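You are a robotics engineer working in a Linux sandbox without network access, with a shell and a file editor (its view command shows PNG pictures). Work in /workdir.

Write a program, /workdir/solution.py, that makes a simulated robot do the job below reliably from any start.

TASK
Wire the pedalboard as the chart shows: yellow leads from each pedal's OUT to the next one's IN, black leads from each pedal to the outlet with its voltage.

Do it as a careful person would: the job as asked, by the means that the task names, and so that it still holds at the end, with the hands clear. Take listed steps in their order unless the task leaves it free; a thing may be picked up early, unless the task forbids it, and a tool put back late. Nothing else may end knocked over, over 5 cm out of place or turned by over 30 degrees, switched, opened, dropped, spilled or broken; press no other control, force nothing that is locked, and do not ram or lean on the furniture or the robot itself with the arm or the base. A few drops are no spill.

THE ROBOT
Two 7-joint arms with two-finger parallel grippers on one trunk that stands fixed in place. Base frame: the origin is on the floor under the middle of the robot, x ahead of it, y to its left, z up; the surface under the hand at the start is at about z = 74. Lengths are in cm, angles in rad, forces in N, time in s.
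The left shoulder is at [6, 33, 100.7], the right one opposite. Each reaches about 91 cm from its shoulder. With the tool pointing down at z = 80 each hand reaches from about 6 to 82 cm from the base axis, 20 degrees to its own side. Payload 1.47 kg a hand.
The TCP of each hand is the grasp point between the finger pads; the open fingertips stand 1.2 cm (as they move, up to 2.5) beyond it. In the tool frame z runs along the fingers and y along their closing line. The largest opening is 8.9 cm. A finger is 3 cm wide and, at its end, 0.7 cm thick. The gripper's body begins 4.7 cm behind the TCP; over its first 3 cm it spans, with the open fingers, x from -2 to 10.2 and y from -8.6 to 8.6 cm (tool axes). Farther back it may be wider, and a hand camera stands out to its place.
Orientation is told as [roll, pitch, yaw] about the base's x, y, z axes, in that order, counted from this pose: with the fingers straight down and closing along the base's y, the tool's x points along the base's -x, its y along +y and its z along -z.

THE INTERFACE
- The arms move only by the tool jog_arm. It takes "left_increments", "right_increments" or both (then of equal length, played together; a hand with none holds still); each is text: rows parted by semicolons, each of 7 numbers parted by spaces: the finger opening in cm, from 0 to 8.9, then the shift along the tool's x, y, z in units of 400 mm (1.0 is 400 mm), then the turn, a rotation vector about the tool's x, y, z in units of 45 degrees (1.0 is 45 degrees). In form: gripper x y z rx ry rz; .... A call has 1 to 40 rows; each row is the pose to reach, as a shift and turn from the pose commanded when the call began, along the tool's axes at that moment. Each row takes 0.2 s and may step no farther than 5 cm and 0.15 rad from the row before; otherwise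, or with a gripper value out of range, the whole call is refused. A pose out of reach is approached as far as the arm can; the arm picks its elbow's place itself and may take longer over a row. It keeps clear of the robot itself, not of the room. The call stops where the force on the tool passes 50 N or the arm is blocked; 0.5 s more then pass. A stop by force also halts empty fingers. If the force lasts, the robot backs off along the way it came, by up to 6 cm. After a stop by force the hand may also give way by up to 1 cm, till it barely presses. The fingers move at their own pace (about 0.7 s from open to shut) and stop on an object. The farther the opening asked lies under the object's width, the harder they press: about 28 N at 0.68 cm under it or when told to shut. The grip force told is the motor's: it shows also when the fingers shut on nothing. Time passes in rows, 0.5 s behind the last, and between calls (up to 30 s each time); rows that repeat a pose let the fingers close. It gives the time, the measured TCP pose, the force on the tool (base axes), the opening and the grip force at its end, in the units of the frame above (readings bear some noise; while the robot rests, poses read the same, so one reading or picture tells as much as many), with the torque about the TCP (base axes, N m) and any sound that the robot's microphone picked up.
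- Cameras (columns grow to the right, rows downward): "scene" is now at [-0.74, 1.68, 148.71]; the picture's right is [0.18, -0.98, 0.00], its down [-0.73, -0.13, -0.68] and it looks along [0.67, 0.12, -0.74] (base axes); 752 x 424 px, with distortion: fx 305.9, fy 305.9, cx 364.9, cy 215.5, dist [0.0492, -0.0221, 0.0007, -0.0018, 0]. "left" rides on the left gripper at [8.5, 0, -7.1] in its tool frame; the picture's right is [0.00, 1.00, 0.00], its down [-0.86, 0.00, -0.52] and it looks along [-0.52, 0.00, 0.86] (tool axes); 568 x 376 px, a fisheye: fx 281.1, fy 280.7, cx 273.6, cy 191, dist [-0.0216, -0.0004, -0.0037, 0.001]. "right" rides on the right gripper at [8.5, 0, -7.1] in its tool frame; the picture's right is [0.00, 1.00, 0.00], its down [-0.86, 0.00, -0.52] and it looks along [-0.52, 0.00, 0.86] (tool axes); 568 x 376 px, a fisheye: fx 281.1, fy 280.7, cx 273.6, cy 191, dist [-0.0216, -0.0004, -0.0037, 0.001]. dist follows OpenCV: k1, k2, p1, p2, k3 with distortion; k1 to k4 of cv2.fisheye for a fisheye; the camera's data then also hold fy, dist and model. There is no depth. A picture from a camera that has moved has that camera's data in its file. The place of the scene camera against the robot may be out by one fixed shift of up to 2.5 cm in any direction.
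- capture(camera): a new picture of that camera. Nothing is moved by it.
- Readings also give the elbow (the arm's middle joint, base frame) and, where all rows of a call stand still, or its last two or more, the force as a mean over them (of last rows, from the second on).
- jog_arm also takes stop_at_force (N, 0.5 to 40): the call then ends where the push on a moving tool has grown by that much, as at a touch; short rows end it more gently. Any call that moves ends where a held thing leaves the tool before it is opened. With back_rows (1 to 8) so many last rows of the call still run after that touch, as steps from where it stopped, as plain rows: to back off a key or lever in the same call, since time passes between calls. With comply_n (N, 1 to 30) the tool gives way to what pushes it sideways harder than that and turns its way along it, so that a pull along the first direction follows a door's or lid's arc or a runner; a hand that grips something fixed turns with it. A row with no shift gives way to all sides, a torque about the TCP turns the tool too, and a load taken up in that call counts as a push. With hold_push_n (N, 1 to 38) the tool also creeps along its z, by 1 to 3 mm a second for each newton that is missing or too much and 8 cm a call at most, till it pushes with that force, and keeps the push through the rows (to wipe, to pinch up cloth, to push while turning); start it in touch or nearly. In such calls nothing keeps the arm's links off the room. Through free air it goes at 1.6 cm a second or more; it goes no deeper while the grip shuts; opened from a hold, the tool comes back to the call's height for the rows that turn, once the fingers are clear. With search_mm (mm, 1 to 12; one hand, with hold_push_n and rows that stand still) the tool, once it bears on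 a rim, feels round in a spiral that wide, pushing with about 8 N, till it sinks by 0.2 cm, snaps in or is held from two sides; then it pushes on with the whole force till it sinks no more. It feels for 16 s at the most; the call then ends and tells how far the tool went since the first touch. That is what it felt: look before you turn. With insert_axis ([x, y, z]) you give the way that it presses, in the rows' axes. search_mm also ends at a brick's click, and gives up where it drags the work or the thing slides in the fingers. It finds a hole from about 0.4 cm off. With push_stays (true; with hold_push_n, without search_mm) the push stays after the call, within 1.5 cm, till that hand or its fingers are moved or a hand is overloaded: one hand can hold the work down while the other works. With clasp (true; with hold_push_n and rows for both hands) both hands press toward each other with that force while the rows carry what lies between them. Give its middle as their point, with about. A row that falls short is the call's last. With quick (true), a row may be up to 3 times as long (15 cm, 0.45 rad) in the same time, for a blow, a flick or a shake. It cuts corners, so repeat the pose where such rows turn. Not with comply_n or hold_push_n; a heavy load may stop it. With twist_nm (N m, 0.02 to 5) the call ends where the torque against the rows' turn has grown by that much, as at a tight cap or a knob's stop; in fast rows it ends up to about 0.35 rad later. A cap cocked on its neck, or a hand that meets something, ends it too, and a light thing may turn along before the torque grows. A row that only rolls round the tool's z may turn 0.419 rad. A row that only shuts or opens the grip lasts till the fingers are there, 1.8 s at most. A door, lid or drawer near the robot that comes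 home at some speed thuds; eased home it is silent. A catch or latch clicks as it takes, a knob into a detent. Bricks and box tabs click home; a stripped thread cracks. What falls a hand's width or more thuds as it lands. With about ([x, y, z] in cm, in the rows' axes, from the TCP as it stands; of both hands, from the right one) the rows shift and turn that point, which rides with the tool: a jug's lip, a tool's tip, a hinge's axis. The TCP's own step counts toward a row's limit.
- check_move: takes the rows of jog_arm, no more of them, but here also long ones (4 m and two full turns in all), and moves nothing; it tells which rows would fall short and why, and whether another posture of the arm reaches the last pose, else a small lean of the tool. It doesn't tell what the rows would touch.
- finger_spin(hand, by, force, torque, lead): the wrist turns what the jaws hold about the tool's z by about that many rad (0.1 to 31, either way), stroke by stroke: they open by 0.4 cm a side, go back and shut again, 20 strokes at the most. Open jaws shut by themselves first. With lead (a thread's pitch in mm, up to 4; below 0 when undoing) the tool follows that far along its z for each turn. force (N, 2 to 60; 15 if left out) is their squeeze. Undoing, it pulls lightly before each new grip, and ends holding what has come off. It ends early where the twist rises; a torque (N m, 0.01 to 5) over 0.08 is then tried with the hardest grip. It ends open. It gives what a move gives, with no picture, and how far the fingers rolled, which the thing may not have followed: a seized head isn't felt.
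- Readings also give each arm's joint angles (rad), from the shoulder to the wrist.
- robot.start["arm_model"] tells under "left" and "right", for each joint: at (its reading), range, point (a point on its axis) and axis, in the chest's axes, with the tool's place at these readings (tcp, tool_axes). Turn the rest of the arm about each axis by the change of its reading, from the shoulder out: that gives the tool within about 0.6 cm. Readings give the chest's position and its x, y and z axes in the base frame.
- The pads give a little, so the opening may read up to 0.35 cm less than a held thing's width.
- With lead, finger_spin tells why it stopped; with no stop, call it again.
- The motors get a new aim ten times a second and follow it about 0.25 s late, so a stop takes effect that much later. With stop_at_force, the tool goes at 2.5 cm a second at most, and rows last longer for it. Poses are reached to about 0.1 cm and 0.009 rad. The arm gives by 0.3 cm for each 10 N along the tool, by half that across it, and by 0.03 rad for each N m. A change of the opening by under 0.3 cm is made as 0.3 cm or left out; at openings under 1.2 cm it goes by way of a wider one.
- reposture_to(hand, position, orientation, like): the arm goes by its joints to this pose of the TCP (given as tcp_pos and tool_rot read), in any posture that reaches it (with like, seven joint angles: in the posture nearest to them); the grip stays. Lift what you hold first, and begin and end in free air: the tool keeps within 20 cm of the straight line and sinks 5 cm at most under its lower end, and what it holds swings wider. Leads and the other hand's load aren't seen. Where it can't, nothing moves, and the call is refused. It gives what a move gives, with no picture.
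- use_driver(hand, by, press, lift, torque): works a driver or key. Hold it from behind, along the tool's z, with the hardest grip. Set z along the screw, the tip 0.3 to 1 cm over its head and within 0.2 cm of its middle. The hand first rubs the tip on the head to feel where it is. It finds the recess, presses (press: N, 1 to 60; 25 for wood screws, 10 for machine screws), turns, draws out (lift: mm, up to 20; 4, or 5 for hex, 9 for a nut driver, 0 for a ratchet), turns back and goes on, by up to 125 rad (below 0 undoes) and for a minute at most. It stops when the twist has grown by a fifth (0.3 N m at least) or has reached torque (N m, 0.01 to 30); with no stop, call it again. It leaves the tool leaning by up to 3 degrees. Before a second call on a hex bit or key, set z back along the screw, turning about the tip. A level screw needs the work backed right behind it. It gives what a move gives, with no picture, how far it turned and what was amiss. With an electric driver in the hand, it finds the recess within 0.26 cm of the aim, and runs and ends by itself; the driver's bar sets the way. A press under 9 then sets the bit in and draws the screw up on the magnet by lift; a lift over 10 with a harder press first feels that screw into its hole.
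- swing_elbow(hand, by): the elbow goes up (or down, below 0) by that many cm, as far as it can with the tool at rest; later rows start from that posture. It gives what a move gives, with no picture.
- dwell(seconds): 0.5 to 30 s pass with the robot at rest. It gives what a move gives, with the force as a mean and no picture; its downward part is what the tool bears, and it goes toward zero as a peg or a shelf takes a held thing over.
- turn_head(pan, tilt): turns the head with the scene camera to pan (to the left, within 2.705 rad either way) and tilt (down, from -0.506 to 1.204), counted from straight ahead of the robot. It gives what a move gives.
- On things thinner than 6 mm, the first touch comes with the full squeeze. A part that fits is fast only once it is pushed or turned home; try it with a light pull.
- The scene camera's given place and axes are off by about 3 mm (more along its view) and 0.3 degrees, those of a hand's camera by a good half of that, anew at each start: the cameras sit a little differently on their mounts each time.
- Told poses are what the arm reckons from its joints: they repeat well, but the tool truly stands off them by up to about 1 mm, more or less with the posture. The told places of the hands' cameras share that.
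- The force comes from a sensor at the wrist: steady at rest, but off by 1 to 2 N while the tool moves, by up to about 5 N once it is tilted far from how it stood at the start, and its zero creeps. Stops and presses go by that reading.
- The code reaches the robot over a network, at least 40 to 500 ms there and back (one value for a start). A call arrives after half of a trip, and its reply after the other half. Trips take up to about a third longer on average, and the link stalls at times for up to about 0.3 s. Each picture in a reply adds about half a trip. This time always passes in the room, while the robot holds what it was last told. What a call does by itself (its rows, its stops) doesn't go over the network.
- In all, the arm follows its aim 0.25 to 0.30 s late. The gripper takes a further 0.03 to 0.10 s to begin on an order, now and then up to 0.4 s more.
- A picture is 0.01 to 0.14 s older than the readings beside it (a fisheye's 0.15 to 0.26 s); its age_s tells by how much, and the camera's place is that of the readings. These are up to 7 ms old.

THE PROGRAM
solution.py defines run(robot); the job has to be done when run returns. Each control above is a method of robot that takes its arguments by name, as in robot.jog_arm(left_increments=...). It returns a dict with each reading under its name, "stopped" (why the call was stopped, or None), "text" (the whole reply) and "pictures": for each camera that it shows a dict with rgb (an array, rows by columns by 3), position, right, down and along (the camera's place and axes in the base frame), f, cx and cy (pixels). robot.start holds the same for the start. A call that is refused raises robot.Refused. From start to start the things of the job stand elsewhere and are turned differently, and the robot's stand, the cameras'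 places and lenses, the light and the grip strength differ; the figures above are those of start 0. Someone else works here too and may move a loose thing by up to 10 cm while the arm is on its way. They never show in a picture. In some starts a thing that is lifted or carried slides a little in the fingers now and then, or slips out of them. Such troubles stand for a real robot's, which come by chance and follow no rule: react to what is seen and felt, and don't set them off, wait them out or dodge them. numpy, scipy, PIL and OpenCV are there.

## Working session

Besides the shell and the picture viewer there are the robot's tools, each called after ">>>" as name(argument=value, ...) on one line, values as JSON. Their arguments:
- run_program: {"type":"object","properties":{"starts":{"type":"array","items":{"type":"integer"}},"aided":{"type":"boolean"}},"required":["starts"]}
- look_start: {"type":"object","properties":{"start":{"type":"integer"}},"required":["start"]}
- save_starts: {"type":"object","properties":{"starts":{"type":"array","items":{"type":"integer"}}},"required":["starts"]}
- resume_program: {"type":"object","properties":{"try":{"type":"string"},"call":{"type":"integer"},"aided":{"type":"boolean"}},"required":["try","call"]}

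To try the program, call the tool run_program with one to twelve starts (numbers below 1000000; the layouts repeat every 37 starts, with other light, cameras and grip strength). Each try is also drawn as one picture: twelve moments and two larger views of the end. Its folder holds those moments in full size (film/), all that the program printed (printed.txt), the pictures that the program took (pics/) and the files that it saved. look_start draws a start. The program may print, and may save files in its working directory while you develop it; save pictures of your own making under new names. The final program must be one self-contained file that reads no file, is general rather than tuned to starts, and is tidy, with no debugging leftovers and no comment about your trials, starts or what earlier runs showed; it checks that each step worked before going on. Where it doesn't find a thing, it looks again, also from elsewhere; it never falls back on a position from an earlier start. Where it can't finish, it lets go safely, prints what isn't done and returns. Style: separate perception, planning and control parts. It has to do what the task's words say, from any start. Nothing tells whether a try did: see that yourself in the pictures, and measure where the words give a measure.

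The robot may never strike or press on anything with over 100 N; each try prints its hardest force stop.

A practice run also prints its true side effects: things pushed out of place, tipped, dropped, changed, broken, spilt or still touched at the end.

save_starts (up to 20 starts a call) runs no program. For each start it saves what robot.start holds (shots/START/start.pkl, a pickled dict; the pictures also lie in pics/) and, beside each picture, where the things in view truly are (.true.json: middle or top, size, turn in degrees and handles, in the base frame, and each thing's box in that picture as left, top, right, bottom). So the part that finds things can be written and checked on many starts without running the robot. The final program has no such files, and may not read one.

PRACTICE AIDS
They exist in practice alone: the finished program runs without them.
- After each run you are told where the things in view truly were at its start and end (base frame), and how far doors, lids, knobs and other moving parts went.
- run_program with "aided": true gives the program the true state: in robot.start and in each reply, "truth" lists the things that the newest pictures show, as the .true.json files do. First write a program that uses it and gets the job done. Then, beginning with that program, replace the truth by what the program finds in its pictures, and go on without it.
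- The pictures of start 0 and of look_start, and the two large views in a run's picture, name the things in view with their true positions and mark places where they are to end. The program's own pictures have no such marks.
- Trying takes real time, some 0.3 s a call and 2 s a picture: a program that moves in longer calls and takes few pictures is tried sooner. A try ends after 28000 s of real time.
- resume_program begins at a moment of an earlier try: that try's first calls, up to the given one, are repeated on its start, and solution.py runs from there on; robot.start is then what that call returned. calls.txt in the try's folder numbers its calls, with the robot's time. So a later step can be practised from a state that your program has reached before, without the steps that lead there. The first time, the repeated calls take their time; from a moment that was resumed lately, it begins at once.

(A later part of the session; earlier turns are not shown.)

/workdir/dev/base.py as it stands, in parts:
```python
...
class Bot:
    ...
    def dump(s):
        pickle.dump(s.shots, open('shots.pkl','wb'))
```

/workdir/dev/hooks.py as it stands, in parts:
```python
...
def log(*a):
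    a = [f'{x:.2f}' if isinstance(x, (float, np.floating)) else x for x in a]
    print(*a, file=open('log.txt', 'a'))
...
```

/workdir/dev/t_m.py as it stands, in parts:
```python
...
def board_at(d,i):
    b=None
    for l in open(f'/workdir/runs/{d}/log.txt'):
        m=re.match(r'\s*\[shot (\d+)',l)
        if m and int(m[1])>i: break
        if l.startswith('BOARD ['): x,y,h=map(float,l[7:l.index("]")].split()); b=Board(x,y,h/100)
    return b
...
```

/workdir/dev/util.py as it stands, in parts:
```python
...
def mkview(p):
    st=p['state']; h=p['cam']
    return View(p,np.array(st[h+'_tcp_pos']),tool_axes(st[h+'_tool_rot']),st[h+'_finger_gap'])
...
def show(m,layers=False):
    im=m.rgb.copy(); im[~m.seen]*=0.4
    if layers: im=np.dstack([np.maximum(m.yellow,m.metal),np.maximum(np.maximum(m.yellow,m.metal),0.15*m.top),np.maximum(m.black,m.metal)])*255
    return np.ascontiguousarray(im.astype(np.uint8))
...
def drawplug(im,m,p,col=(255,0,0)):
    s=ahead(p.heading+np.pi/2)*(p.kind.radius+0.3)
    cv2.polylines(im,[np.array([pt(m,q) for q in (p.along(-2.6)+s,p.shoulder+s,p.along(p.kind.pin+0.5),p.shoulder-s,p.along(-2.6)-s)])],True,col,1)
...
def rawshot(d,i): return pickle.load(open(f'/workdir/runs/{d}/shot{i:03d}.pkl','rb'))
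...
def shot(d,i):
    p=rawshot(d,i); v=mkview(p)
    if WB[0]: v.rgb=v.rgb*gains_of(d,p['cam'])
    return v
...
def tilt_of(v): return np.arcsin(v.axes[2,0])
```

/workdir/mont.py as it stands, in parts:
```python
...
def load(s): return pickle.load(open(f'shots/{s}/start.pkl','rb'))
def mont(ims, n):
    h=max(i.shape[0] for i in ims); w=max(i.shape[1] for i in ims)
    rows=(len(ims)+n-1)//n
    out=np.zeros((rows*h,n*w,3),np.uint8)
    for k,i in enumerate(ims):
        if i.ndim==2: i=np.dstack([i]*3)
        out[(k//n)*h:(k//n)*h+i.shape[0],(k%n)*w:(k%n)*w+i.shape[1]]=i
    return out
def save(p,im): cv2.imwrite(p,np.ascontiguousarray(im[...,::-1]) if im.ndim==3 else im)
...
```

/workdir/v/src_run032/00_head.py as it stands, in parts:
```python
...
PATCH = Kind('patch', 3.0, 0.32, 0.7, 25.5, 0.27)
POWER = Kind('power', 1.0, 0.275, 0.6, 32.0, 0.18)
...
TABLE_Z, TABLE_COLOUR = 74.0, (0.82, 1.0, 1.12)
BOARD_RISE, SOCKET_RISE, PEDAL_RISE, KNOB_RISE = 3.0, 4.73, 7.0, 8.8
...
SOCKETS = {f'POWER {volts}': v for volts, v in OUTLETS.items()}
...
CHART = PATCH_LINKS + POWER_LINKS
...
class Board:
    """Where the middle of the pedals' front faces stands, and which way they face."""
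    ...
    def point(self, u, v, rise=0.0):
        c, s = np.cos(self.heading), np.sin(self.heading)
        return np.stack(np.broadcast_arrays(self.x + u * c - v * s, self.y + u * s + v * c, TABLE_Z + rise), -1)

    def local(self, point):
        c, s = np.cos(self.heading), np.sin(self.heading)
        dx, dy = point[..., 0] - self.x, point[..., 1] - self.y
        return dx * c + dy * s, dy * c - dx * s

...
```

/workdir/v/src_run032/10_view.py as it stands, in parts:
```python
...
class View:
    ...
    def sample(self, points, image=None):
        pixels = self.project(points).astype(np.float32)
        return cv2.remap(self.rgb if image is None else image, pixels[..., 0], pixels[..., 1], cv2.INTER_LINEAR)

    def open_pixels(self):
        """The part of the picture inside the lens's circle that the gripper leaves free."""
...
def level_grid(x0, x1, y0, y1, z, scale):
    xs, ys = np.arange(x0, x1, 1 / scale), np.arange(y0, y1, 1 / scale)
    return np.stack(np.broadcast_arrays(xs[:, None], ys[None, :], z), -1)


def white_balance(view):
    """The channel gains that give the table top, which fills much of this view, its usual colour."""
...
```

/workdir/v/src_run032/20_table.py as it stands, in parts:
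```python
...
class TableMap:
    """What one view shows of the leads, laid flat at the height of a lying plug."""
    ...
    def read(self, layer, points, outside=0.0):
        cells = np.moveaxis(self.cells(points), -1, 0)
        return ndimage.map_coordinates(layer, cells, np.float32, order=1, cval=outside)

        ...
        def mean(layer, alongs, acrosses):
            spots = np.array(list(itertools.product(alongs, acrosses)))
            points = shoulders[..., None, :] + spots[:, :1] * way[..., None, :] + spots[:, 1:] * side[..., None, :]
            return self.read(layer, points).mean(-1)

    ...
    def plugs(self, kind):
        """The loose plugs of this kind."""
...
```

```bash
cd /workdir && ls && cat dev/util.py && cat dev/t_s.py && cat dev/t_c.py && cat dev/hooks.py && cat dev/e16.py && cat dev/hs.sh dev/ln.sh; ls runs | tail -30
```

```text
build.py
dev
mont.py
pics
runs
shots
solution.py
src
start0
stats.py
v
import sys,pickle,glob,json,time,types
sys.path.insert(0,'/workdir')
from mont import mont,save
for f in sorted(glob.glob('/workdir/src/*.py')): exec(compile(open(f).read(),f,'exec'))
np.set_printoptions(precision=2,suppress=True,linewidth=200)
def mkview(p):
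    st=p['state']; h=p['cam']
    return View(p,np.array(st[h+'_tcp_pos']),tool_axes(st[h+'_tool_rot']),st[h+'_finger_gap'])
def shots(d): return pickle.load(open(f'/workdir/runs/{d}/shots.pkl','rb'))
def truth(s):
    th={}
    for c in ['scene','left','right']:
        for t in json.load(open(f'/workdir/shots/{s%37}/pics/000_{c}.true.json'))['things']: th[(t['name'],tuple(t['centre']))]=t
    return list(th.values())
def show(m,layers=False):
    im=m.rgb.copy(); im[~m.seen]*=0.4
    if layers: im=np.dstack([np.maximum(m.yellow,m.metal),np.maximum(np.maximum(m.yellow,m.metal),0.15*m.top),np.maximum(m.black,m.metal)])*255
    return np.ascontiguousarray(im.astype(np.uint8))
def pt(m,p): return tuple(int(round(v)) for v in m.cells(np.asarray(p))[::-1])
def drawplug(im,m,p,col=(255,0,0)):
    s=ahead(p.heading+np.pi/2)*(p.kind.radius+0.3)
    cv2.polylines(im,[np.array([pt(m,q) for q in (p.along(-2.6)+s,p.shoulder+s,p.along(p.kind.pin+0.5),p.shoulder-s,p.along(-2.6)-s)])],True,col,1)
def up(im): return np.ascontiguousarray(im[::-1,::-1])
def rawshot(d,i): return pickle.load(open(f'/workdir/runs/{d}/shot{i:03d}.pkl','rb'))
WB=[True]
@functools.lru_cache(None)
def gains_of(d,cam):
    for e in [d]+[x.split('/')[-1] for x in sorted(glob.glob('/workdir/runs/*_'+d.split('_')[1]))[::-1]]:
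        try:
            if not open(f'/workdir/runs/{e}/log.txt').read(50).lstrip().startswith('1 '): continue
            for i in (0,1):
                p=rawshot(e,i)
                if p['cam']==cam: return white_balance(mkview(p))
        except FileNotFoundError: pass
    return np.ones(3,np.float32)
def shot(d,i):
    p=rawshot(d,i); v=mkview(p)
    if WB[0]: v.rgb=v.rgb*gains_of(d,p['cam'])
    return v
def nshots(d): return len(glob.glob(f'/workdir/runs/{d}/shot[0-9]*.pkl'))
def allshots(d): return [shot(d,i) for i in range(nshots(d))]
def tilt_of(v): return np.arcsin(v.axes[2,0])
from dev.util import *
d=sys.argv[1]; idx=[int(i) for i in sys.argv[2:]] or range(nshots(d))
save('v/a.png',mont([np.clip(shot(d,i).rgb,0,255).astype(np.uint8) for i in idx],2))
from dev.t_m import *
# centre views: specs run:shot, optional first arg v range
args=sys.argv[1:]; v0,v1=-27,27
if ',' in args[0]: v0,v1=map(float,args.pop(0).split(','))
ims=[]
for spec in args:
    if ':' in spec: d,spec=spec.split(':'); d=d if '_' in d else d.replace('s','_start')
    ims.append(flat(d,int(spec),u0=-30,u1=4,v0=v0,v1=v1,sc=345/(v1-v0)))
save('v/a.png',mont(ims,4))
import pickle, time, os
np.set_printoptions(precision=2, suppress=True, linewidth=220)
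_N = [0]; _T0 = time.time(); _CALLS=[0]; _CAP=7000
def log(*a):
    a = [f'{x:.2f}' if isinstance(x, (float, np.floating)) else x for x in a]
    print(*a, file=open('log.txt', 'a'))
def keep(arm, picture):
    _CALLS[0]+=1
    p = dict(picture); p['cam'] = arm.hand
    p['state'] = {k: v for k, v in arm.reading.items() if k not in ('pictures', 'arm_model')}
    pickle.dump(p, open(f'shot{_N[0]:03d}.pkl', 'wb')); log(f'  [shot {_N[0]} call {_CALLS[0]}]'); _N[0] += 1
def told(arm, what, n, goal, options):
    _CALLS[0]+=1
    if time.time()-_T0>_CAP: raise SystemError('dev cap')
    r = arm.reading; p = arm.pose
    extra = [l[:110] for l in r['text'].splitlines() if 'heard' in l or 'went since' in l]
    log(f'  {_CALLS[0]} {arm.hand[0]} {what}{n} t{r["t"]:.0f} r{time.time()-_T0:.0f}', p.at, 'err', p.at - goal.at, f'h{p.heading:.2f}/{goal.heading:.2f} tilt{p.tilt:.3f}',
        'F', arm.read('force').round(1), 'gap', arm.gap, 'q', arm.read('joint angles').round(1), ','.join(options), (r['stopped'] or '')[:90], *extra)
def log_state(J):
    st = dict(call=_CALLS[0], board=(J.board.x, J.board.y, J.board.heading), taken=sorted(J.taken), snapped=sorted(J.snapped), sides={k: float(v) for k, v in J.mate_sides.items()}, parked=sorted(J.parked), order=[(CHART.index(l), round(float(v), 1)) for l, v in J.order.items()],
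              by={CHART.index(l): [(p.kind.name, p.shoulder.round(2).tolist(), round(float(p.heading), 3)) for p in b] for l, b in J.bystanders.items()},
              misses=[(p.kind.name, p.shoulder.round(2).tolist(), round(float(p.heading), 3)) for p in J.misses],
              arms={h: (float(a.turn), float(a.opening), [round(float(x), 3) for x in a.sightings], [round(float(x), 3) for x in a.setbacks]) for h, a in J.arms.items()})
    st['gains'] = {h: a.gains.round(3).tolist() for h, a in J.arms.items()}
    st['board'] = tuple(map(float, st['board']))
    print(repr(st), file=open('states.txt', 'a'))
def restore(robot, st):
    J = Job(robot); _CALLS[0] = st['call']
    J.board = Board(*st['board']); J.taken = set(st['taken']); J.snapped = set(st['snapped']); J.parked = set(st['parked'])
    J.order = {CHART[i]: v for i, v in st['order']} if 'order' in st else plan_order(J.board, [])
    J.mate_sides = dict(st.get('sides', {}))
    mk = lambda k, s, h: Plug(PATCH if k == 'patch' else POWER, np.array(s), h, 1.0)
    for i, b in st.get('by', {}).items(): J.bystanders[CHART[i]] = [mk(*p) for p in b]
    J.misses = [mk(*p) for p in st.get('misses', [])]
    for h, (turn, opening, sightings, setbacks) in st['arms'].items():
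        a = J.arms[h]; a.turn, a.opening, a.sightings, a.setbacks = turn, opening, sightings, setbacks
    for h, a in J.arms.items(): a.gains = np.float32(st.get('gains', {}).get(h, [1, 1, 1]))
    return J
def run(robot):
    J=restore(robot,{'call': 78, 'board': (68.04864983711511, 13.18385979024025, 0.0030816677928734073), 'taken': ['FUZZ OUT', 'PHASER IN'], 'snapped': ['FUZZ OUT', 'PHASER IN'], 'sides': {}, 'parked': ['right'], 'order': [(0, 20.6), (2, -12.3), (1, -4.1), (3, 30.0), (4, -30.0), (5, 30.0), (6, -30.0)], 'by': {0: [('patch', [46.31, 10.14, 74.7], 1.833)], 1: [], 2: [], 3: [], 4: [], 5: [], 6: []}, 'misses': [], 'arms': {'left': (0.0065926535897936085, 8.9, [0.0, 0.007, -0.004, -0.003, -0.005], [0.0, 0.333, 0.33, 0.295]), 'right': (-0.5, 8.9, [0.0], [0.0, 0.08])}})
    J.wire(CHART[2]); J.wire(CHART[1]); log('END'); [J.survey(-17, v) for v in (12, -12)]
#!/bin/bash
# only the attempts that were not plain
for r in "$@"; do echo "#### $r"; python dev/hl.py $r | sed -E 's/RUNIN \[[^g]*//' | cut -c1-${W:-210} | grep -vE '^ a[01] #[0-9c]+ (F[0-9]\([-0-9,]+\)|M\([-0-9,]+\)h[-0-9.]+ [-0-9/]+ ) [lr] H0.0[0-9] g1.[0-9]+:[0-9.]+ (hoist LANDING \[[^]]*\] )?g1.[0-9]+:[0-9.]+ SNAP( END)?$' | awk '/^==/{h=$0;next}{if(h)print h;h="";print}'; done
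#!/bin/bash
awk -v a=$2 -v b=$3 '/^  [0-9]+ /{n=$1} n>=a && n<=b' runs/$1/log.txt | sed -E 's/ r[0-9]+ / /; s/ q \[[^]]*\]//; s/ +/ /g; s/\[ /[/g; s/ \]/]/g; s/stop_at_force stopped.*/SAF/; s/stop_at_force/saf/' | cut -c1-${4:-170}
027_start88
028_start19
028_start31
028_start34
028_start36
029_start22
029_start23
029_start25
029_start27
029_start28
029_start29
029_start30
029_start32
030_start27
031_start35
031_start39
031_start40
031_start41
031_start43
031_start45
031_start46
031_start47
035_start111
035_start130
035_start132
035_start135
035_start136
035_start147
035_start155
035_start35
```

```bash
cd /workdir && python -m dev.t_s 035_start136 43 80 96 97 && W=250 dev/hs.sh 035_start136 | head -60
```

```text
#### 035_start136
 #0c3 ORDER 6 [('FUZZ OUT', 28), ('PHASER OUT', -1), ('DELAY OUT',
== PHASER OUT, DELAY IN
 a1 #15c110 M(-4,1)h-0.5 2/23  nograsp TUG(-8,3>-13,-1)
 a2 #17c122 M(-10,-4)h-1.2 2/24  r H0.00 g1.41:2.30 g1.41:2.37 SNAP
== FUZZ 9V, POWER 9V
 a0 #29c225 F4(-9,23) l H0.00 g1.20:2.22 hoist HAUL SETDOWN [-20. 24.]
 a2 #38c283 M(-21,16)h-1.1 7/14 M(-22,33)h2.6 10/12  l H0.00 g1.20:2.04 g1.20:1.94 SNAP
== REVERB 24V, POWER 24V
 a0 #43c319 F4(-10,-24) r H0.00 g1.20:2.31 hoist LANDING [-19. 4.] SETDOWN [-14. -29.]
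 a2 #52c385 M(-17,-8)h1.3 1/9  r H0.09 
 a3 #54c392 M(-17,-8)h1.3 2/13  r H0.09 g1.20:2.46 g1.20:2.38 nosnap search SNAP
== PHASER 18V, POWER 18V
 a0 #58c433 F2(-23,-2)notwin l H0.00 g1.20:2.08 g1.20:2.02 SNAP
== DELAY 12V, POWER 12V
 a0 #68c501 F1(-21,17)notwin r H0.00 g1.20:2.10 hoist LANDING [-19. -38.] g1.17:2.15 SNAP
 a1 #75c548 M(-17,-28)h-1.0 2/23  r H0.00 g1.20:2.17 g1.20:2.26 NOBOARD SETDOWN [-16. -3.]
 a2 #81c573 M(-16,-4)h0.0 4/21  r H0.13 g1.20:1.19
 a3 #84c586 M(-17,-4)h0.1 4/21  r H0.12 g1.20:1.42
 a4 #87c599 M(-17,-4)h0.1 4/21  r TUG(-23,-4>-15,-23)
 a5 #89c612 M(-12,-21)h0.6 9/14  r H0.20 
 a6 #91c619 M(-12,-21)h0.6 8/17  r H0.22 g1.20:1.79 g1.20:1.77 SNAP NOT SEATED [('POWER 9V', Kind(name='power', pin=1.0, pin_rad NOT SEATED [('POWER 9V', Kind(name='power', pin=1.0, pin_rad
== FUZZ 9V, POWER 9V
 a0 #99c669 M(-1,1)h0.0 11/13  nograsp TUG(-10,13>-15,18) SHIFT None
 a1 #101c676 M(-1,1)h0.0 10/15  nograsp TUG(-9,9>-20,19)
 a2 #104c685 M(-1,1)h0.0 10/14  nograsp TUG(-10,13>-17,22) SHIFT None
 a3 #106c692 M(-1,1)h0.0 10/10  nograsp TUG(-9,10>-17,14)
 a4 #108c699 M(-1,1)h0.0 10/14  nograsp TUG(-8,9>-20,19)
 a5 #110c706 M(-1,1)h0.0 11/14  nograsp TUG(-11,13>-15,18)
 a6 #113c720 M(-1,1)h-0.1 9/15  nograsp TUG(-9,14>-17,22) SHIFT None
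 a7 #115c728 ANEW FUZZ 9V True POP@738 g1.20:2.35 hoist HAUL SETDOWN [-24.33 22.15]
 a8 #119c762 F2(-25,22) l H0.00 g1.20:1.71
 a9 #122c775 F2(-25,22) l H0.00 g1.20:2.07 g1.20:1.91 SNAP
 a10 #126c808 M(-1,1)h-0.1 22/3 M- M(-6,8)h-1.7 30/-6 M(-8,-8)h-0.3 34/-3  nograsp TUGNone
 a11 #130c816 M(-1,1)h-0.1 21/-7 M- M(-1,4)h-0.3 21/-4 M(-8,-8)h-0.3 32/-2  nograsp TUGNone
 a12 #134c824 M(-1,1)h-0.1 21/-7 M- M(-1,4)h-0.3 22/-4 M(-8,-8)h-0.3 1457/-1  r Hnone
 a13 #139c839 M(-1,1)h-0.1 21/4 M- M(-1,4)h-0.3 22/-6 M(-8,-8)h-0.4 32/-3  nograsp TUGNone
 a14 #143c848 ANEW FUZZ 9V True POP@858 g1.20:2.37 hoist HAUL SETDOWN [-24.1 21.95]
 a15 #147c882 F2(-24,22) l H0.02 g1.20:1.29
 a0 #153c909 F2(-25,21) l TUG(-25,21>-21,24)
 a1 #155c921 F2(-22,21)notwin l H0.06 g1.20:2.64 g1.20:NO
 a2 #159c936 F2(-8,28)notwin l H0.00 g1.20:1.99 hoist HAUL SETDOWN [-21. 27.]
 a3 #164c961 F2(-21,27)notwin l H0.00 g1.20:2.40 g1.20:2.37 SNAP
 a4 #168c992 M(-1,1)h-0.1 6/9 M- M(-8,-7)h0.0 35/-10 M(-8,-8)h-0.5 28/-3  nograsp TUG(-9,11>-18,22)
 a5 #173c1005 M(-1,1)h-0.1 6/9 M- M(-1,4)h0.2 14/1 M(-1,2)h-0.2 8/-1  nograsp TUG(-9,11>-15,17)
 a6 #178c1020 M(-1,1)h-0.1 6/9 M- M(-1,4)h-0.4 11/4 M(-1,2)h-0.2 8/-0  nograsp TUG(-9,11>-18,22)
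 a7 #183c1035 M(-1,1)h-0.1 7/8 M- M(-8,-7)h0.1 37/-10 M(-1,2)h-0.2 9/-1  nograsp TUG(-9,10>-17,27)
 a8 #188c1048 M(-1,1)h-0.1 6/9 M- M(-1,4)h-0.4 12/6 M(-1,2)h-0.3 9/-2  nograsp TUG(-9,10>-17,27)
 a9 #193c1061 M(-1,1)h-0.1 6/8 M- M(-1,4)h-0.3 11/7 M(-8,-8)h-0.3 32/-3  nograsp TUG(-10,14>-12,26)
 a10 #199c1081 M(-1,1)h-0.2 7/8 M(-8,5)h-1.5 16/1 M(-1,4)h-0.4 12/4 M(-8,-9)h-0.3 33/-1  nograsp TUG(-9,9>-12,14)
 a11 #205c1097 ANEW FUZZ 9V True POP@1107 g0.27:NO NOT SEATED [('FUZZ 9V', Kind(name='power', pin=1.0, pin_radi NOT SEATED [('FUZZ 9V', Kind(name='power', pin=1.0, pin_radi
 a12 #211c1133 F2(-4,23) l H0.25 
 a13 #213c1140 F2(-4,23) l H0.24 g1.17:2.44 hoist HAUL STOP@1152[ the held thing left the tool;] THUD@1152 SETDOWN [-24. 24.]
 a14 #218c1166 F2(-23,22)notwin l H0.00 g1.20:2.31 g1.20:2.26 SNAP
 a15 #222c1197 M(-1,1)h-0.1 6/8 M- M(-1,6)h0.4 10/7 M(-1,2)h-0.3 8/-0  nograsp TUG(-10,14>-13,20) END
```

View /workdir/v/a.png

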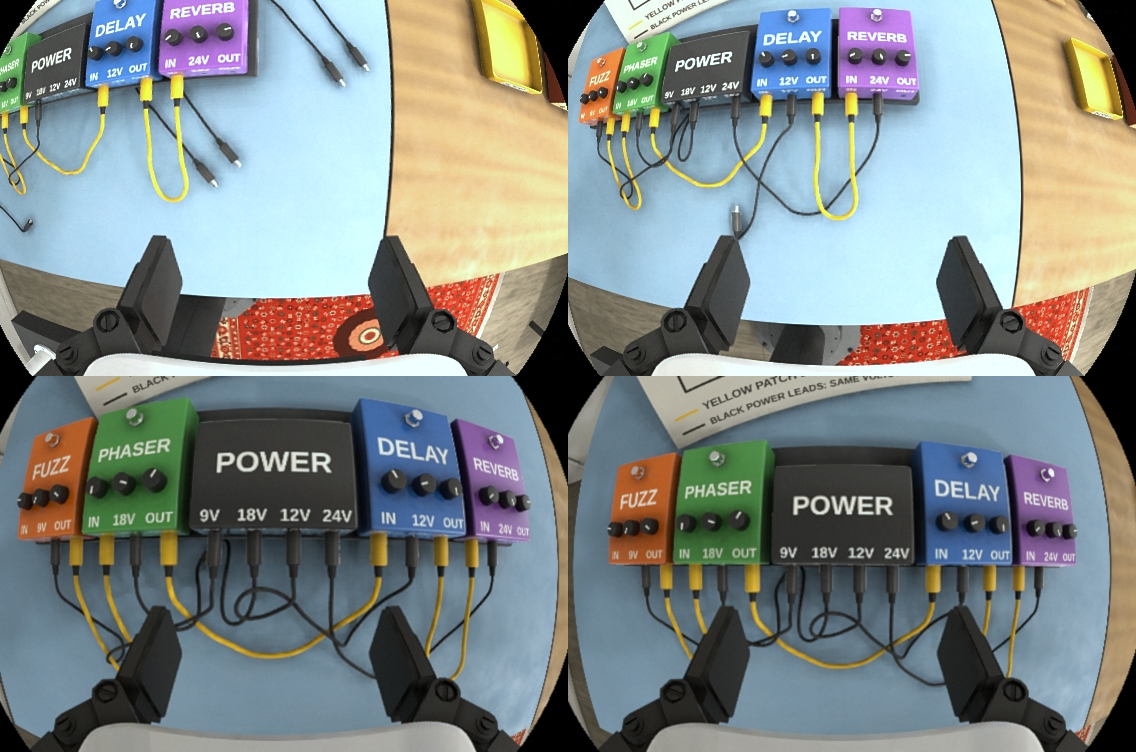

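```bash
cd /workdir && cat dev/t_m.py | head -40; cat > dev/t_seat.py <<'EOF'
from dev.util import *
import re
rows=[]
for f in sorted(glob.glob('runs/0[23]*/log.txt')):
    d=f.split('/')[1]
    try: sts=[eval(l) for l in open(f'runs/{d}/states.txt')]
    except Exception: continue
    L=open(f).read().splitlines()
    for i,l in enumerate(L):
        m=re.match(r'  \[shot (\d+) call (\d+)\]',l)
        if not m or i+1>=len(L) or not L[i+1].startswith('BOARD ['): continue
        k,c=int(m[1]),int(m[2])
        try: p=rawshot(d,k)
        except FileNotFoundError: continue
        v=mkview(p)
        if abs(tilt_of(v)-0.55)>0.03 or v.tcp[2]>TABLE_Z+21: continue
        v=shot(d,k)
        b=[float(x) for x in re.search(r'\[(.*?)\]',L[i+1])[1].split()]; board=Board(b[0],b[1],b[2]/100)
        st=[s for s in sts if s['call']<=c][-1]
        place=board.local(v.tcp)[1]
        for link in CHART:
            for s in link.sockets:
                if abs(SOCKETS[s]-place)<8.5: rows.append((d,k,s,link.kind.name,s in st['taken'],b))
pickle.dump(rows,open('v/seat_rows.pkl','wb')); print(len(rows), sum(not r[4] for r in rows))
EOF
time python -m dev.t_seat
```

```text
from dev.util import *
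import re
def board_at(d,i):
    b=None
    for l in open(f'/workdir/runs/{d}/log.txt'):
        m=re.match(r'\s*\[shot (\d+)',l)
        if m and int(m[1])>i: break
        if l.startswith('BOARD ['): x,y,h=map(float,l[7:l.index("]")].split()); b=Board(x,y,h/100)
    return b
def flat(d,i,u0=-28,u1=4,v0=0,v1=46,sc=10):
    v=shot(d,i); b=board_at(d,i)
    U,V=np.meshgrid(np.arange(u1,u0,-1/sc),np.arange(v1,v0,-1/sc),indexing='ij')
    im=np.clip(v.sample(b.point(U,V,0.55))*1.25,0,255).astype(np.uint8).copy()
    cv2.putText(im,str(i),(5,15),0,0.5,(255,0,0),1); return im
if __name__=='__main__':
    d=sys.argv[1]; v0,v1=map(float,sys.argv[2].split(',')); idx=[int(i) for i in sys.argv[3:]]
    save('v/a.png',mont([flat(d,i,v0=v0,v1=v1) for i in idx],3))
726 49
real	0m3.848s
user	0m2.777s
sys	0m0.682s
```

```bash
cd /workdir && cat > dev/t_seat2.py <<'EOF'
from dev.util import *
rows=pickle.load(open('v/seat_rows.pkl','rb'))
out=[]
for d,k,s,kn,taken,b in rows:
    if kn!='power': continue
    view=shot(d,k); board=Board(b[0],b[1],b[2]/100)
    u, v = np.meshgrid(np.linspace(-2.3, -1.5, 5), SOCKETS[s] + np.linspace(-0.3, 0.3, 5))
    px=view.sample(board.point(u, v, SOCKET_RISE)).reshape(-1, 3)
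    _, green, blue = np.median(px, 0)
    u, v = np.meshgrid(np.linspace(-6, -2, 9), SOCKETS[s] + np.linspace(-4, 4, 17))
    old=green/np.percentile(view.sample(board.point(u, v))[..., 1], 70)
    u, v = np.meshgrid(np.linspace(-10, -2, 17), SOCKETS[s] + np.linspace(-6, 6, 25))
    new=green/np.percentile(view.sample(board.point(u, v))[..., 1], 80)
    out.append((d,k,s,taken,old,new,blue/green))
out.sort(key=lambda r:r[5])
print(len(out))
for r in [r for r in out if r[5]>0.45 or r[4]>0.5]: print(r[:4],np.array(r[4:]))
print('not taken but low'); 
for r in [r for r in out if not r[3] and r[5]<=0.45]: print(r[:4],np.array(r[4:]))
EOF
python -m dev.t_seat2
```

```text
420
('022_start0', 123, 'POWER 12V', True) [0.51 0.39 1.02]
('035_start136', 151, 'POWER 18V', True) [0.51 0.39 0.96]
('022_start0', 130, 'POWER 24V', True) [0.55 0.4  0.99]
('022_start0', 123, 'POWER 24V', True) [0.55 0.4  1.  ]
('035_start136', 209, 'POWER 18V', True) [0.53 0.41 0.98]
('022_start0', 130, 'POWER 12V', True) [0.53 0.42 0.99]
('035_start136', 228, 'POWER 18V', True) [0.53 0.42 0.97]
('035_start136', 228, 'POWER 9V', False) [0.54 0.42 0.97]
('026_start49', 75, 'DELAY 12V', True) [0.51 0.43 0.96]
('035_start136', 151, 'POWER 24V', True) [0.51 0.43 0.97]
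('028_start34', 97, 'DELAY 12V', True) [0.54 0.44 0.98]
('029_start29', 97, 'DELAY 12V', True) [0.51 0.44 0.99]
('035_start136', 96, 'POWER 24V', True) [0.5  0.44 0.97]
('035_start136', 96, 'POWER 12V', True) [0.53 0.44 0.97]
('035_start136', 209, 'POWER 24V', True) [0.51 0.44 0.96]
('035_start35', 62, 'POWER 24V', True) [0.5  0.44 0.94]
('022_start7', 96, 'FUZZ 9V', True) [0.52 0.44 0.97]
('026_start51', 193, 'FUZZ 9V', True) [0.51 0.45 0.98]
('031_start47', 84, 'POWER 9V', True) [0.5  0.45 0.99]
('035_start136', 151, 'POWER 12V', True) [0.56 0.45 0.95]
('035_start35', 62, 'POWER 18V', True) [0.52 0.45 0.96]
('035_start136', 98, 'REVERB 24V', True) [0.48 0.45 0.98]
('031_start45', 65, 'DELAY 12V', True) [0.47 0.45 0.98]
('031_start39', 60, 'POWER 24V', True) [0.5  0.45 0.97]
('031_start41', 74, 'POWER 9V', True) [0.47 0.45 0.98]
('029_start28', 79, 'POWER 12V', True) [0.5  0.45 0.98]
('022_start7', 98, 'DELAY 12V', True) [0.57 0.45 1.  ]
('035_start155', 71, 'POWER 9V', True) [0.5  0.45 0.96]
('029_start30', 156, 'DELAY 12V', True) [0.49 0.45 0.98]
('026_start51', 295, 'POWER 9V', True) [0.5  0.45 0.97]
('031_start46', 67, 'FUZZ 9V', True) [0.48 0.45 0.98]
('026_start42', 92, 'DELAY 12V', True) [0.5  0.45 0.97]
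('027_start88', 66, 'POWER 12V', True) [0.5  0.45 0.96]
('035_start35', 62, 'POWER 12V', True) [0.53 0.45 0.94]
('031_start41', 74, 'POWER 24V', True) [0.49 0.46 0.99]
('022_start0', 130, 'POWER 18V', True) [0.51 0.46 1.  ]
('035_start130', 107, 'FUZZ 9V', True) [0.5  0.46 0.96]
('035_start135', 160, 'POWER 18V', True) [0.53 0.46 0.98]
('022_start24', 141, 'POWER 9V', True) [0.51 0.46 0.97]
('035_start155', 71, 'POWER 18V', True) [0.5  0.46 0.98]
('028_start36', 70, 'POWER 9V', True) [0.49 0.46 1.  ]
('035_start136', 97, 'POWER 24V', True) [0.53 0.46 0.98]
('035_start111', 75, 'DELAY 12V', True) [0.49 0.46 1.01]
('029_start29', 96, 'POWER 24V', True) [0.47 0.46 0.97]
('029_start30', 155, 'POWER 18V', True) [0.5  0.46 0.97]
('027_start88', 65, 'PHASER 18V', True) [0.54 0.46 0.97]
('026_start49', 74, 'POWER 9V', True) [0.49 0.46 0.98]
('027_start88', 65, 'FUZZ 9V', True) [0.53 0.46 0.98]
('028_start34', 96, 'POWER 9V', True) [0.48 0.46 0.99]
('031_start41', 74, 'POWER 12V', True) [0.49 0.46 0.98]
('029_start30', 155, 'POWER 24V', True) [0.49 0.46 0.96]
('035_start155', 72, 'DELAY 12V', True) [0.49 0.46 0.94]
('029_start32', 70, 'POWER 9V', True) [0.5  0.46 0.99]
('031_start39', 60, 'POWER 18V', True) [0.51 0.46 0.97]
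('031_start47', 84, 'POWER 18V', True) [0.53 0.46 0.98]
('031_start39', 60, 'POWER 12V', True) [0.52 0.46 0.96]
('028_start31', 70, 'POWER 12V', True) [0.5  0.46 0.97]
('035_start136', 97, 'POWER 18V', True) [0.57 0.46 0.96]
('022_start24', 140, 'FUZZ 9V', True) [0.55 0.46 0.96]
('029_start29', 95, 'FUZZ 9V', True) [0.52 0.46 0.99]
('035_start130', 71, 'REVERB 24V', True) [0.5  0.46 0.97]
('031_start35', 664, 'DELAY 12V', True) [0.5  0.46 0.98]
('022_start26', 107, 'POWER 18V', True) [0.49 0.46 0.98]
('035_start136', 228, 'POWER 24V', True) [0.55 0.46 0.96]
('035_start136', 210, 'REVERB 24V', True) [0.5  0.46 0.98]
('035_start147', 145, 'POWER 18V', True) [0.49 0.46 0.98]
('035_start136', 97, 'POWER 12V', True) [0.55 0.46 0.97]
('035_start136', 152, 'REVERB 24V', True) [0.5  0.46 0.97]
('031_start47', 84, 'POWER 12V', True) [0.5  0.46 0.98]
('027_start85', 66, 'DELAY 12V', True) [0.52 0.46 0.98]
('027_start20', 69, 'POWER 9V', True) [0.52 0.47 0.99]
('035_start35', 63, 'DELAY 12V', True) [0.54 0.47 0.98]
('022_start7', 97, 'POWER 18V', True) [0.52 0.47 0.99]
('035_start136', 209, 'POWER 9V', False) [0.61 0.47 0.97]
('035_start135', 159, 'FUZZ 9V', True) [0.51 0.47 0.95]
('029_start23', 67, 'FUZZ 9V', True) [0.52 0.47 0.96]
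('029_start30', 154, 'PHASER 18V', True) [0.51 0.47 0.98]
('035_start147', 103, 'POWER 18V', True) [0.49 0.47 0.97]
('027_start85', 65, 'POWER 9V', True) [0.49 0.47 0.97]
('029_start27', 121, 'PHASER 18V', True) [0.48 0.47 0.93]
('028_start19', 64, 'POWER 9V', True) [0.5  0.47 0.98]
('028_start34', 96, 'POWER 12V', True) [0.5  0.47 0.98]
('027_start85', 65, 'POWER 12V', True) [0.49 0.47 0.97]
('026_start49', 74, 'POWER 18V', True) [0.5  0.47 0.97]
('029_start25', 86, 'POWER 18V', True) [0.51 0.47 0.99]
('027_start20', 70, 'DELAY 12V', True) [0.5  0.47 0.97]
('035_start147', 126, 'POWER 18V', True) [0.5  0.47 0.97]
('035_start130', 89, 'POWER 9V', True) [0.5  0.47 0.97]
('029_start22', 66, 'POWER 18V', True) [0.5  0.47 1.  ]
('029_start32', 70, 'POWER 18V', True) [0.51 0.47 0.98]
('022_start26', 107, 'POWER 12V', True) [0.5  0.47 0.97]
('022_start26', 108, 'DELAY 12V', True) [0.5  0.47 0.95]
('035_start130', 90, 'REVERB 24V', True) [0.51 0.47 0.98]
('035_start132', 121, 'DELAY 12V', True) [0.52 0.47 0.96]
('022_start0', 130, 'POWER 9V', True) [0.5  0.47 1.  ]
('031_start41', 75, 'DELAY 12V', True) [0.51 0.48 0.97]
('035_start136', 151, 'POWER 9V', False) [0.61 0.48 0.96]
('035_start135', 142, 'FUZZ 9V', True) [0.52 0.48 0.98]
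('027_start79', 90, 'POWER 18V', True) [0.5  0.48 1.  ]
('029_start22', 66, 'POWER 9V', True) [0.51 0.48 0.99]
('029_start30', 154, 'FUZZ 9V', True) [0.51 0.48 0.97]
('031_start43', 62, 'POWER 18V', True) [0.49 0.48 1.  ]
('035_start132', 120, 'POWER 9V', True) [0.51 0.48 0.97]
('031_start35', 344, 'DELAY 12V', True) [0.51 0.48 0.99]
('029_start23', 68, 'POWER 9V', True) [0.51 0.48 0.97]
('026_start48', 78, 'POWER 9V', True) [0.49 0.48 0.97]
('035_start35', 62, 'POWER 9V', True) [0.53 0.48 0.96]
('027_start85', 65, 'POWER 18V', True) [0.51 0.48 0.98]
('029_start25', 86, 'POWER 9V', True) [0.51 0.48 1.  ]
('035_start136', 229, 'REVERB 24V', True) [0.52 0.48 0.99]
('031_start41', 74, 'POWER 18V', True) [0.52 0.48 0.98]
('035_start130', 69, 'FUZZ 9V', True) [0.52 0.48 0.94]
('029_start32', 71, 'DELAY 12V', True) [0.53 0.48 0.99]
('035_start136', 96, 'POWER 9V', True) [0.63 0.48 0.95]
('029_start28', 79, 'POWER 18V', True) [0.54 0.49 0.98]
('035_start135', 160, 'POWER 9V', True) [0.55 0.49 0.97]
('035_start132', 120, 'POWER 18V', True) [0.54 0.49 0.98]
('029_start23', 68, 'POWER 18V', True) [0.52 0.49 0.97]
('027_start79', 90, 'POWER 9V', True) [0.51 0.49 0.98]
('026_start42', 91, 'POWER 18V', True) [0.54 0.49 0.98]
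('022_start26', 107, 'POWER 9V', True) [0.55 0.49 0.99]
('028_start19', 64, 'POWER 24V', True) [0.51 0.49 0.99]
('029_start29', 96, 'POWER 12V', True) [0.52 0.49 0.99]
('035_start130', 70, 'POWER 18V', True) [0.54 0.49 0.97]
('035_start130', 108, 'POWER 9V', True) [0.53 0.5  0.94]
('029_start28', 79, 'POWER 9V', True) [0.54 0.5  0.97]
('031_start46', 68, 'POWER 18V', True) [0.54 0.5  0.98]
('035_start130', 89, 'POWER 18V', True) [0.54 0.5  0.96]
('035_start147', 145, 'POWER 9V', True) [0.53 0.51 0.98]
('035_start130', 108, 'POWER 18V', True) [0.55 0.51 0.95]
('035_start111', 74, 'POWER 9V', True) [0.55 0.51 0.99]
('028_start34', 96, 'POWER 18V', True) [0.54 0.51 0.97]
('028_start19', 64, 'POWER 18V', True) [0.55 0.51 1.  ]
('035_start130', 70, 'POWER 9V', True) [0.54 0.51 0.94]
('027_start85', 65, 'POWER 24V', True) [0.54 0.52 0.96]
('026_start42', 91, 'POWER 9V', True) [0.53 0.52 0.96]
('035_start147', 102, 'FUZZ 9V', True) [0.56 0.52 0.98]
('028_start31', 70, 'POWER 9V', True) [0.56 0.52 0.96]
('035_start147', 126, 'POWER 9V', True) [0.55 0.52 0.98]
('035_start147', 125, 'FUZZ 9V', True) [0.57 0.52 0.97]
('031_start43', 62, 'POWER 9V', True) [0.54 0.53 0.97]
('035_start147', 103, 'POWER 9V', True) [0.55 0.53 0.98]
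('031_start46', 68, 'POWER 9V', True) [0.56 0.53 0.99]
('031_start40', 67, 'FUZZ 9V', True) [0.57 0.53 1.01]
('035_start136', 97, 'POWER 9V', True) [0.7  0.53 0.97]
('029_start29', 96, 'POWER 18V', True) [0.56 0.53 0.98]
('031_start47', 85, 'DELAY 12V', True) [0.61 0.54 1.  ]
('028_start31', 70, 'POWER 18V', True) [0.6  0.56 0.98]
('029_start29', 96, 'POWER 9V', True) [0.61 0.57 0.99]
('035_start135', 143, 'POWER 9V', False) [0.64 0.58 1.13]
('031_start35', 137, 'FUZZ 9V', False) [0.69 0.58 1.13]
('031_start35', 138, 'FUZZ 9V', False) [0.69 0.59 1.12]
('035_start147', 144, 'FUZZ 9V', True) [0.64 0.6  0.97]
('035_start147', 104, 'DELAY 12V', False) [0.68 0.62 1.13]
('035_start147', 146, 'DELAY 12V', False) [0.7  0.64 1.13]
('035_start147', 127, 'DELAY 12V', False) [0.7  0.65 1.13]
('031_start35', 343, 'POWER 18V', False) [0.76 0.65 1.12]
('031_start35', 531, 'POWER 18V', False) [0.76 0.66 1.12]
('031_start35', 663, 'POWER 18V', False) [0.76 0.66 1.12]
('035_start136', 207, 'FUZZ 9V', True) [0.79 0.67 1.13]
('035_start130', 71, 'DELAY 12V', False) [0.73 0.67 1.12]
('035_start136', 208, 'FUZZ 9V', True) [0.8  0.68 1.12]
('035_start130', 109, 'DELAY 12V', False) [0.73 0.68 1.12]
('026_start51', 195, 'DELAY 12V', False) [0.75 0.68 1.12]
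('026_start51', 296, 'DELAY 12V', False) [0.76 0.69 1.14]
('022_start0', 123, 'POWER 9V', False) [0.72 0.69 1.14]
('035_start130', 90, 'DELAY 12V', False) [0.75 0.7  1.12]
('029_start30', 155, 'POWER 9V', False) [0.74 0.7  1.13]
('035_start136', 150, 'FUZZ 9V', False) [0.75 0.7  1.12]
('031_start35', 531, 'POWER 9V', False) [0.77 0.71 1.12]
('031_start35', 343, 'POWER 9V', False) [0.77 0.71 1.12]
('031_start35', 663, 'POWER 9V', False) [0.76 0.71 1.12]
('029_start27', 122, 'POWER 12V', False) [0.81 0.72 1.12]
('022_start24', 141, 'POWER 18V', False) [0.78 0.72 1.12]
('035_start147', 145, 'POWER 12V', False) [0.76 0.73 1.12]
('035_start147', 126, 'POWER 12V', False) [0.78 0.74 1.11]
('022_start24', 140, 'PHASER 18V', False) [0.81 0.74 1.13]
('022_start24', 141, 'POWER 12V', False) [0.82 0.75 1.13]
('026_start51', 194, 'POWER 12V', False) [0.8  0.75 1.13]
('035_start147', 103, 'POWER 12V', False) [0.79 0.75 1.13]
('026_start51', 295, 'POWER 12V', False) [0.8  0.75 1.13]
('029_start27', 123, 'DELAY 12V', False) [0.79 0.75 1.11]
('031_start35', 137, 'PHASER 18V', False) [0.83 0.78 1.14]
('035_start130', 89, 'POWER 12V', False) [0.82 0.78 1.11]
('035_start130', 70, 'POWER 12V', False) [0.83 0.79 1.12]
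('035_start130', 108, 'POWER 12V', False) [0.83 0.79 1.11]
('031_start35', 138, 'PHASER 18V', False) [0.87 0.84 1.13]
not taken but low
('035_start136', 228, 'POWER 9V', False) [0.54 0.42 0.97]
```

```bash
cd /workdir && cat dev/t_light.py; cat > dev/t_sat.py <<'EOF'
from dev.t_m import *
res=[]
for f in sorted(glob.glob('runs/0[123]*/shot000.pkl')):
    d=f.split('/')[1]
    if not open(f'runs/{d}/log.txt').read(50).lstrip().startswith('1 '): continue
    for i in (0,1):
        try: p=rawshot(d,i)
        except FileNotFoundError: continue
        view=mkview(p)
        grid = level_grid(40, 60, view.position[1] - 20, view.position[1] + 20, TABLE_Z, 2)
        c = view.sample(grid)[view.sample(grid, view.open_pixels()) > 0.99]
        t=c[(c[:,2]>c[:,0])&(c[:,1]>0.7*np.percentile(c[:,1],70))]
        res.append((d,p['cam'],np.median(t,0),(t.max(1)>250).mean(),white_balance(view)))
res.sort(key=lambda r:-r[2].max())
for r in res[:14]+res[-6:]: print(*r)
print(len(res))
EOF
python -m dev.t_sat
```

```text
from dev.util import *
import os
rows=[]
for d in sorted(glob.glob('shots/*'),key=lambda d:int(d[6:])):
    st=pickle.load(open(d+'/start.pkl','rb'))
    for h in HANDS:
        v=View(st['pictures'][h],np.array(st[h+'_tcp_pos']),tool_axes(st[h+'_tool_rot']),st[h+'_finger_gap'])
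        y=v.position[1]; g=level_grid(40,60,max(y-20,-25),y+20,TABLE_Z,2)
        ok=v.sample(g,v.open_pixels())>0.99
        if ok.sum()<100: continue
        c=v.sample(g)[ok]+1; casts=np.log(c/c[:,1:2]/TABLE_COLOUR); top=(abs(casts).max(1)<0.35)&(c[:,1]>0.7*np.percentile(c[:,1],70))
        if top.sum()<100: continue
        m=np.median(c[top],0)
        G=v.rgb[...,1]; hp=abs(G-cv2.GaussianBlur(G,(0,0),1.5)); noise=np.median(v.sample(g,hp)[ok][top])
        gx=np.hypot(cv2.Sobel(G,5,1,0),cv2.Sobel(G,5,0,1)); Gb=cv2.GaussianBlur(G,(0,0),1.5); gb=np.hypot(cv2.Sobel(Gb,5,1,0),cv2.Sobel(Gb,5,0,1))
        e=gb>np.percentile(gb,99); sharp=gx[e].mean()/gb[e].mean()
        rows.append((int(d[6:]),h[0],m[1],m[0]/m[1],m[2]/m[1],100*noise/m[1],sharp))
print(len(rows))
for k,name in ((2,'bright'),(3,'r/g'),(4,'b/g'),(5,'noise%'),(6,'sharp')):
    R=sorted(rows,key=lambda r:r[k]); f=lambda R:[f'{r[0]}{r[1]}:{r[k]:.2f}' for r in R]
    print(name,'median',round(float(R[len(R)//2][k]),2),'low',f(R[:6]),'high',f(R[-6:]))
035_start136 right [179.67 207.45 228.68] 0.0004428697962798937 [0.94 1.   1.02]
019_start0 left [131.25 163.77 195.74] 0.0 [1.02 1.   0.94]
012_start0 left [131.37 163.75 195.74] 0.0 [1.02 1.   0.94]
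022_start0 left [131.05 163.29 195.26] 0.0 [1.02 1.   0.94]
035_start111 right [133.28 168.55 195.02] 0.0 [1.03 1.   0.97]
012_start0 right [140.11 166.88 194.83] 0.0 [0.97 1.   0.96]
029_start30 right [153.72 180.07 194.69] 0.0 [0.96 1.   1.04]
035_start111 left [125.84 163.12 191.32] 0.0 [1.06 1.   0.96]
025_start15 right [129.09 159.31 186.86] 0.0 [1.01 1.   0.95]
025_start15 left [132.19 159.62 186.44] 0.0 [0.99 1.   0.96]
027_start20 right [146.5  171.86 185.01] 0.0 [0.96 1.   1.04]
031_start46 left [137.84 164.86 184.42] 0.0 [0.98 1.   1.  ]
011_start17 right [123.21 158.46 184.  ] 0.0009583133684714902 [1.05 1.   0.97]
029_start29 right [119.61 155.85 181.61] 0.00045578851412944393 [1.06 1.   0.96]
023_start1 left [ 87.62 110.79 118.9 ] 0.0 [1.03 1.   1.05]
024_start1 left [ 87.62 110.79 118.9 ] 0.0 [1.03 1.   1.05]
035_start135 left [ 90.82 108.51 118.09] 0.0 [0.98 1.   1.03]
011_start13 right [ 82.31 102.   116.26] 0.0 [1.01 1.   0.98]
011_start21 left [ 97.56 110.2  111.45] 0.0 [0.92 1.   1.11]
011_start12 left [ 70.56  92.07 107.25] 0.0 [1.06 1.   0.95]
156
```

```bash
cd /workdir && cat > dev/t_lay.py <<'EOF'
from dev.t_m import *
ims=[]
for spec in sys.argv[1:]:
    if ':' in spec: d,spec=spec.split(':'); d=d if '_' in d else d.replace('s','_start')
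    i=int(spec); v=shot(d,i); b=board_at(d,i); m=TableMap(v,b)
    print(i,'raw table',np.median(rawshot(d,i)['rgb'][150:230,250:350].reshape(-1,3),0))
    a,l=show(m),show(m,True)
    for k in (PATCH,POWER):
        for p in m.plugs(k):
            drawplug(l,m,p); print('  ',k.name,np.array(b.local(p.middle)).round(1),round(p.heading,2),round(p.score,2))
    ims+=[up(np.clip(m.rgb*np.where(m.seen,1,.4)[...,None],0,255).astype(np.uint8)),up(l)]
save('v/a.png',mont(ims,2))
EOF
python -m dev.t_lay 035s136:43 80; grep -n -A12 "shot 79 " runs/035_start136/log.txt | cut -c1-200 | head -30
```

```text
43 raw table [212. 243. 255.]
   patch [ -1.3 -17.8] 0.01 0.76
   patch [ -1.5 -13.2] 0.37 0.75
   patch [-1.3 -6.5] -0.2 0.7
   power [ -9.9 -24.4] -2.45 1.0
   power [-12.4 -21.4] -2.46 1.0
   power [  2.8 -40.6] -2.45 0.92
   power [  0.4 -37.4] -2.45 0.9
   power [-1.5  8.6] -0.09 0.72
80 raw table [200. 228. 247.]
   patch [ -0.8 -19.4] -0.06 0.62
   patch [-1.1 11.6] 1.48 0.54
   patch [-1.  -7.7] 1.1 0.51
   patch [-7.5 21.1] -2.01 0.67
   power [-2.2  7.2] -0.0 0.87
   power [-0.9  4.3] -1.03 0.73
   power [ -1.3 -22.9] -0.02 0.75
   power [-1.3 -3.3] 0.02 0.74
   power [ -1.3 -11.3] -0.06 0.63
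   power [-1.4 15.2] 0.02 0.64
   power [-15.8  -3.8] 0.02 0.63
823:  [shot 79 call 568]
824-  569 l travel0 t1283 r3240 [ 35.97  52.03 103.7 ] err [-0.02  0.02 -0.01] h0.50/0.50 tilt0.201 F [ 0.4 -0.4  0.2] gap 8.88 q [-0.6 -0.6  0.   2.4  0.   1.1 -0.1]  
825-  570 r travel0 t1286 r3244 [ 52.02 -15.07 100.01] err [ 0.02 -0.07  0.01] h-0.00/0.00 tilt0.550 F [-0.1  0.8  1.5] gap 8.88 q [ 0.4 -0.2 -0.   2.4 -0.4  0.5  0.8]  
826-  [shot 80 call 571]
827-BOARD [68.03  2.85  0.05] 0.62
828-BOARD [67.69  3.08  0.02] 0.75
829-LINK ('DELAY 12V', 'POWER 12V') attempt 2 empty ['POWER 12V']
830-  572 r travel0 t1289 r3249 [ 47.7  -19.93  99.49] err [ 0.   -0.01 -0.01] h0.00/0.00 tilt0.332 F [0.1 0.3 1.1] gap 8.88 q [ 0.3 -0.3 -0.   2.4 -0.2  0.8  0.4]  
831-  [shot 81 call 573]
832-  MATES 35.50 expected 0 [([-16.3, -3.6], 0.0, 0.93, 4.0, 21.0)]
833-  grasp ('right', np.float64(0.13445378151260504), np.True_, np.float64(1.8598967276147524))
834-  574 r travel0 t1292 r3254 [50.32 -0.36 93.01] err [0.02 0.13 0.01] h0.01/0.00 tilt0.098 F [0.3 0.  1. ] gap 8.88 q [ 0.7  0.2 -0.   1.9 -0.1  1.   0.7]  
835-  575 r jog3 t1293 r3256 [50.36 -0.55 83.48] err [ 0.06 -0.06 -0.02] h0.00/0.00 tilt0.098 F [-0.2 -0.3  0.6] gap 2.79 q [ 0.7  0.4 -0.   2.  -0.1  0.7  0.7]  
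```

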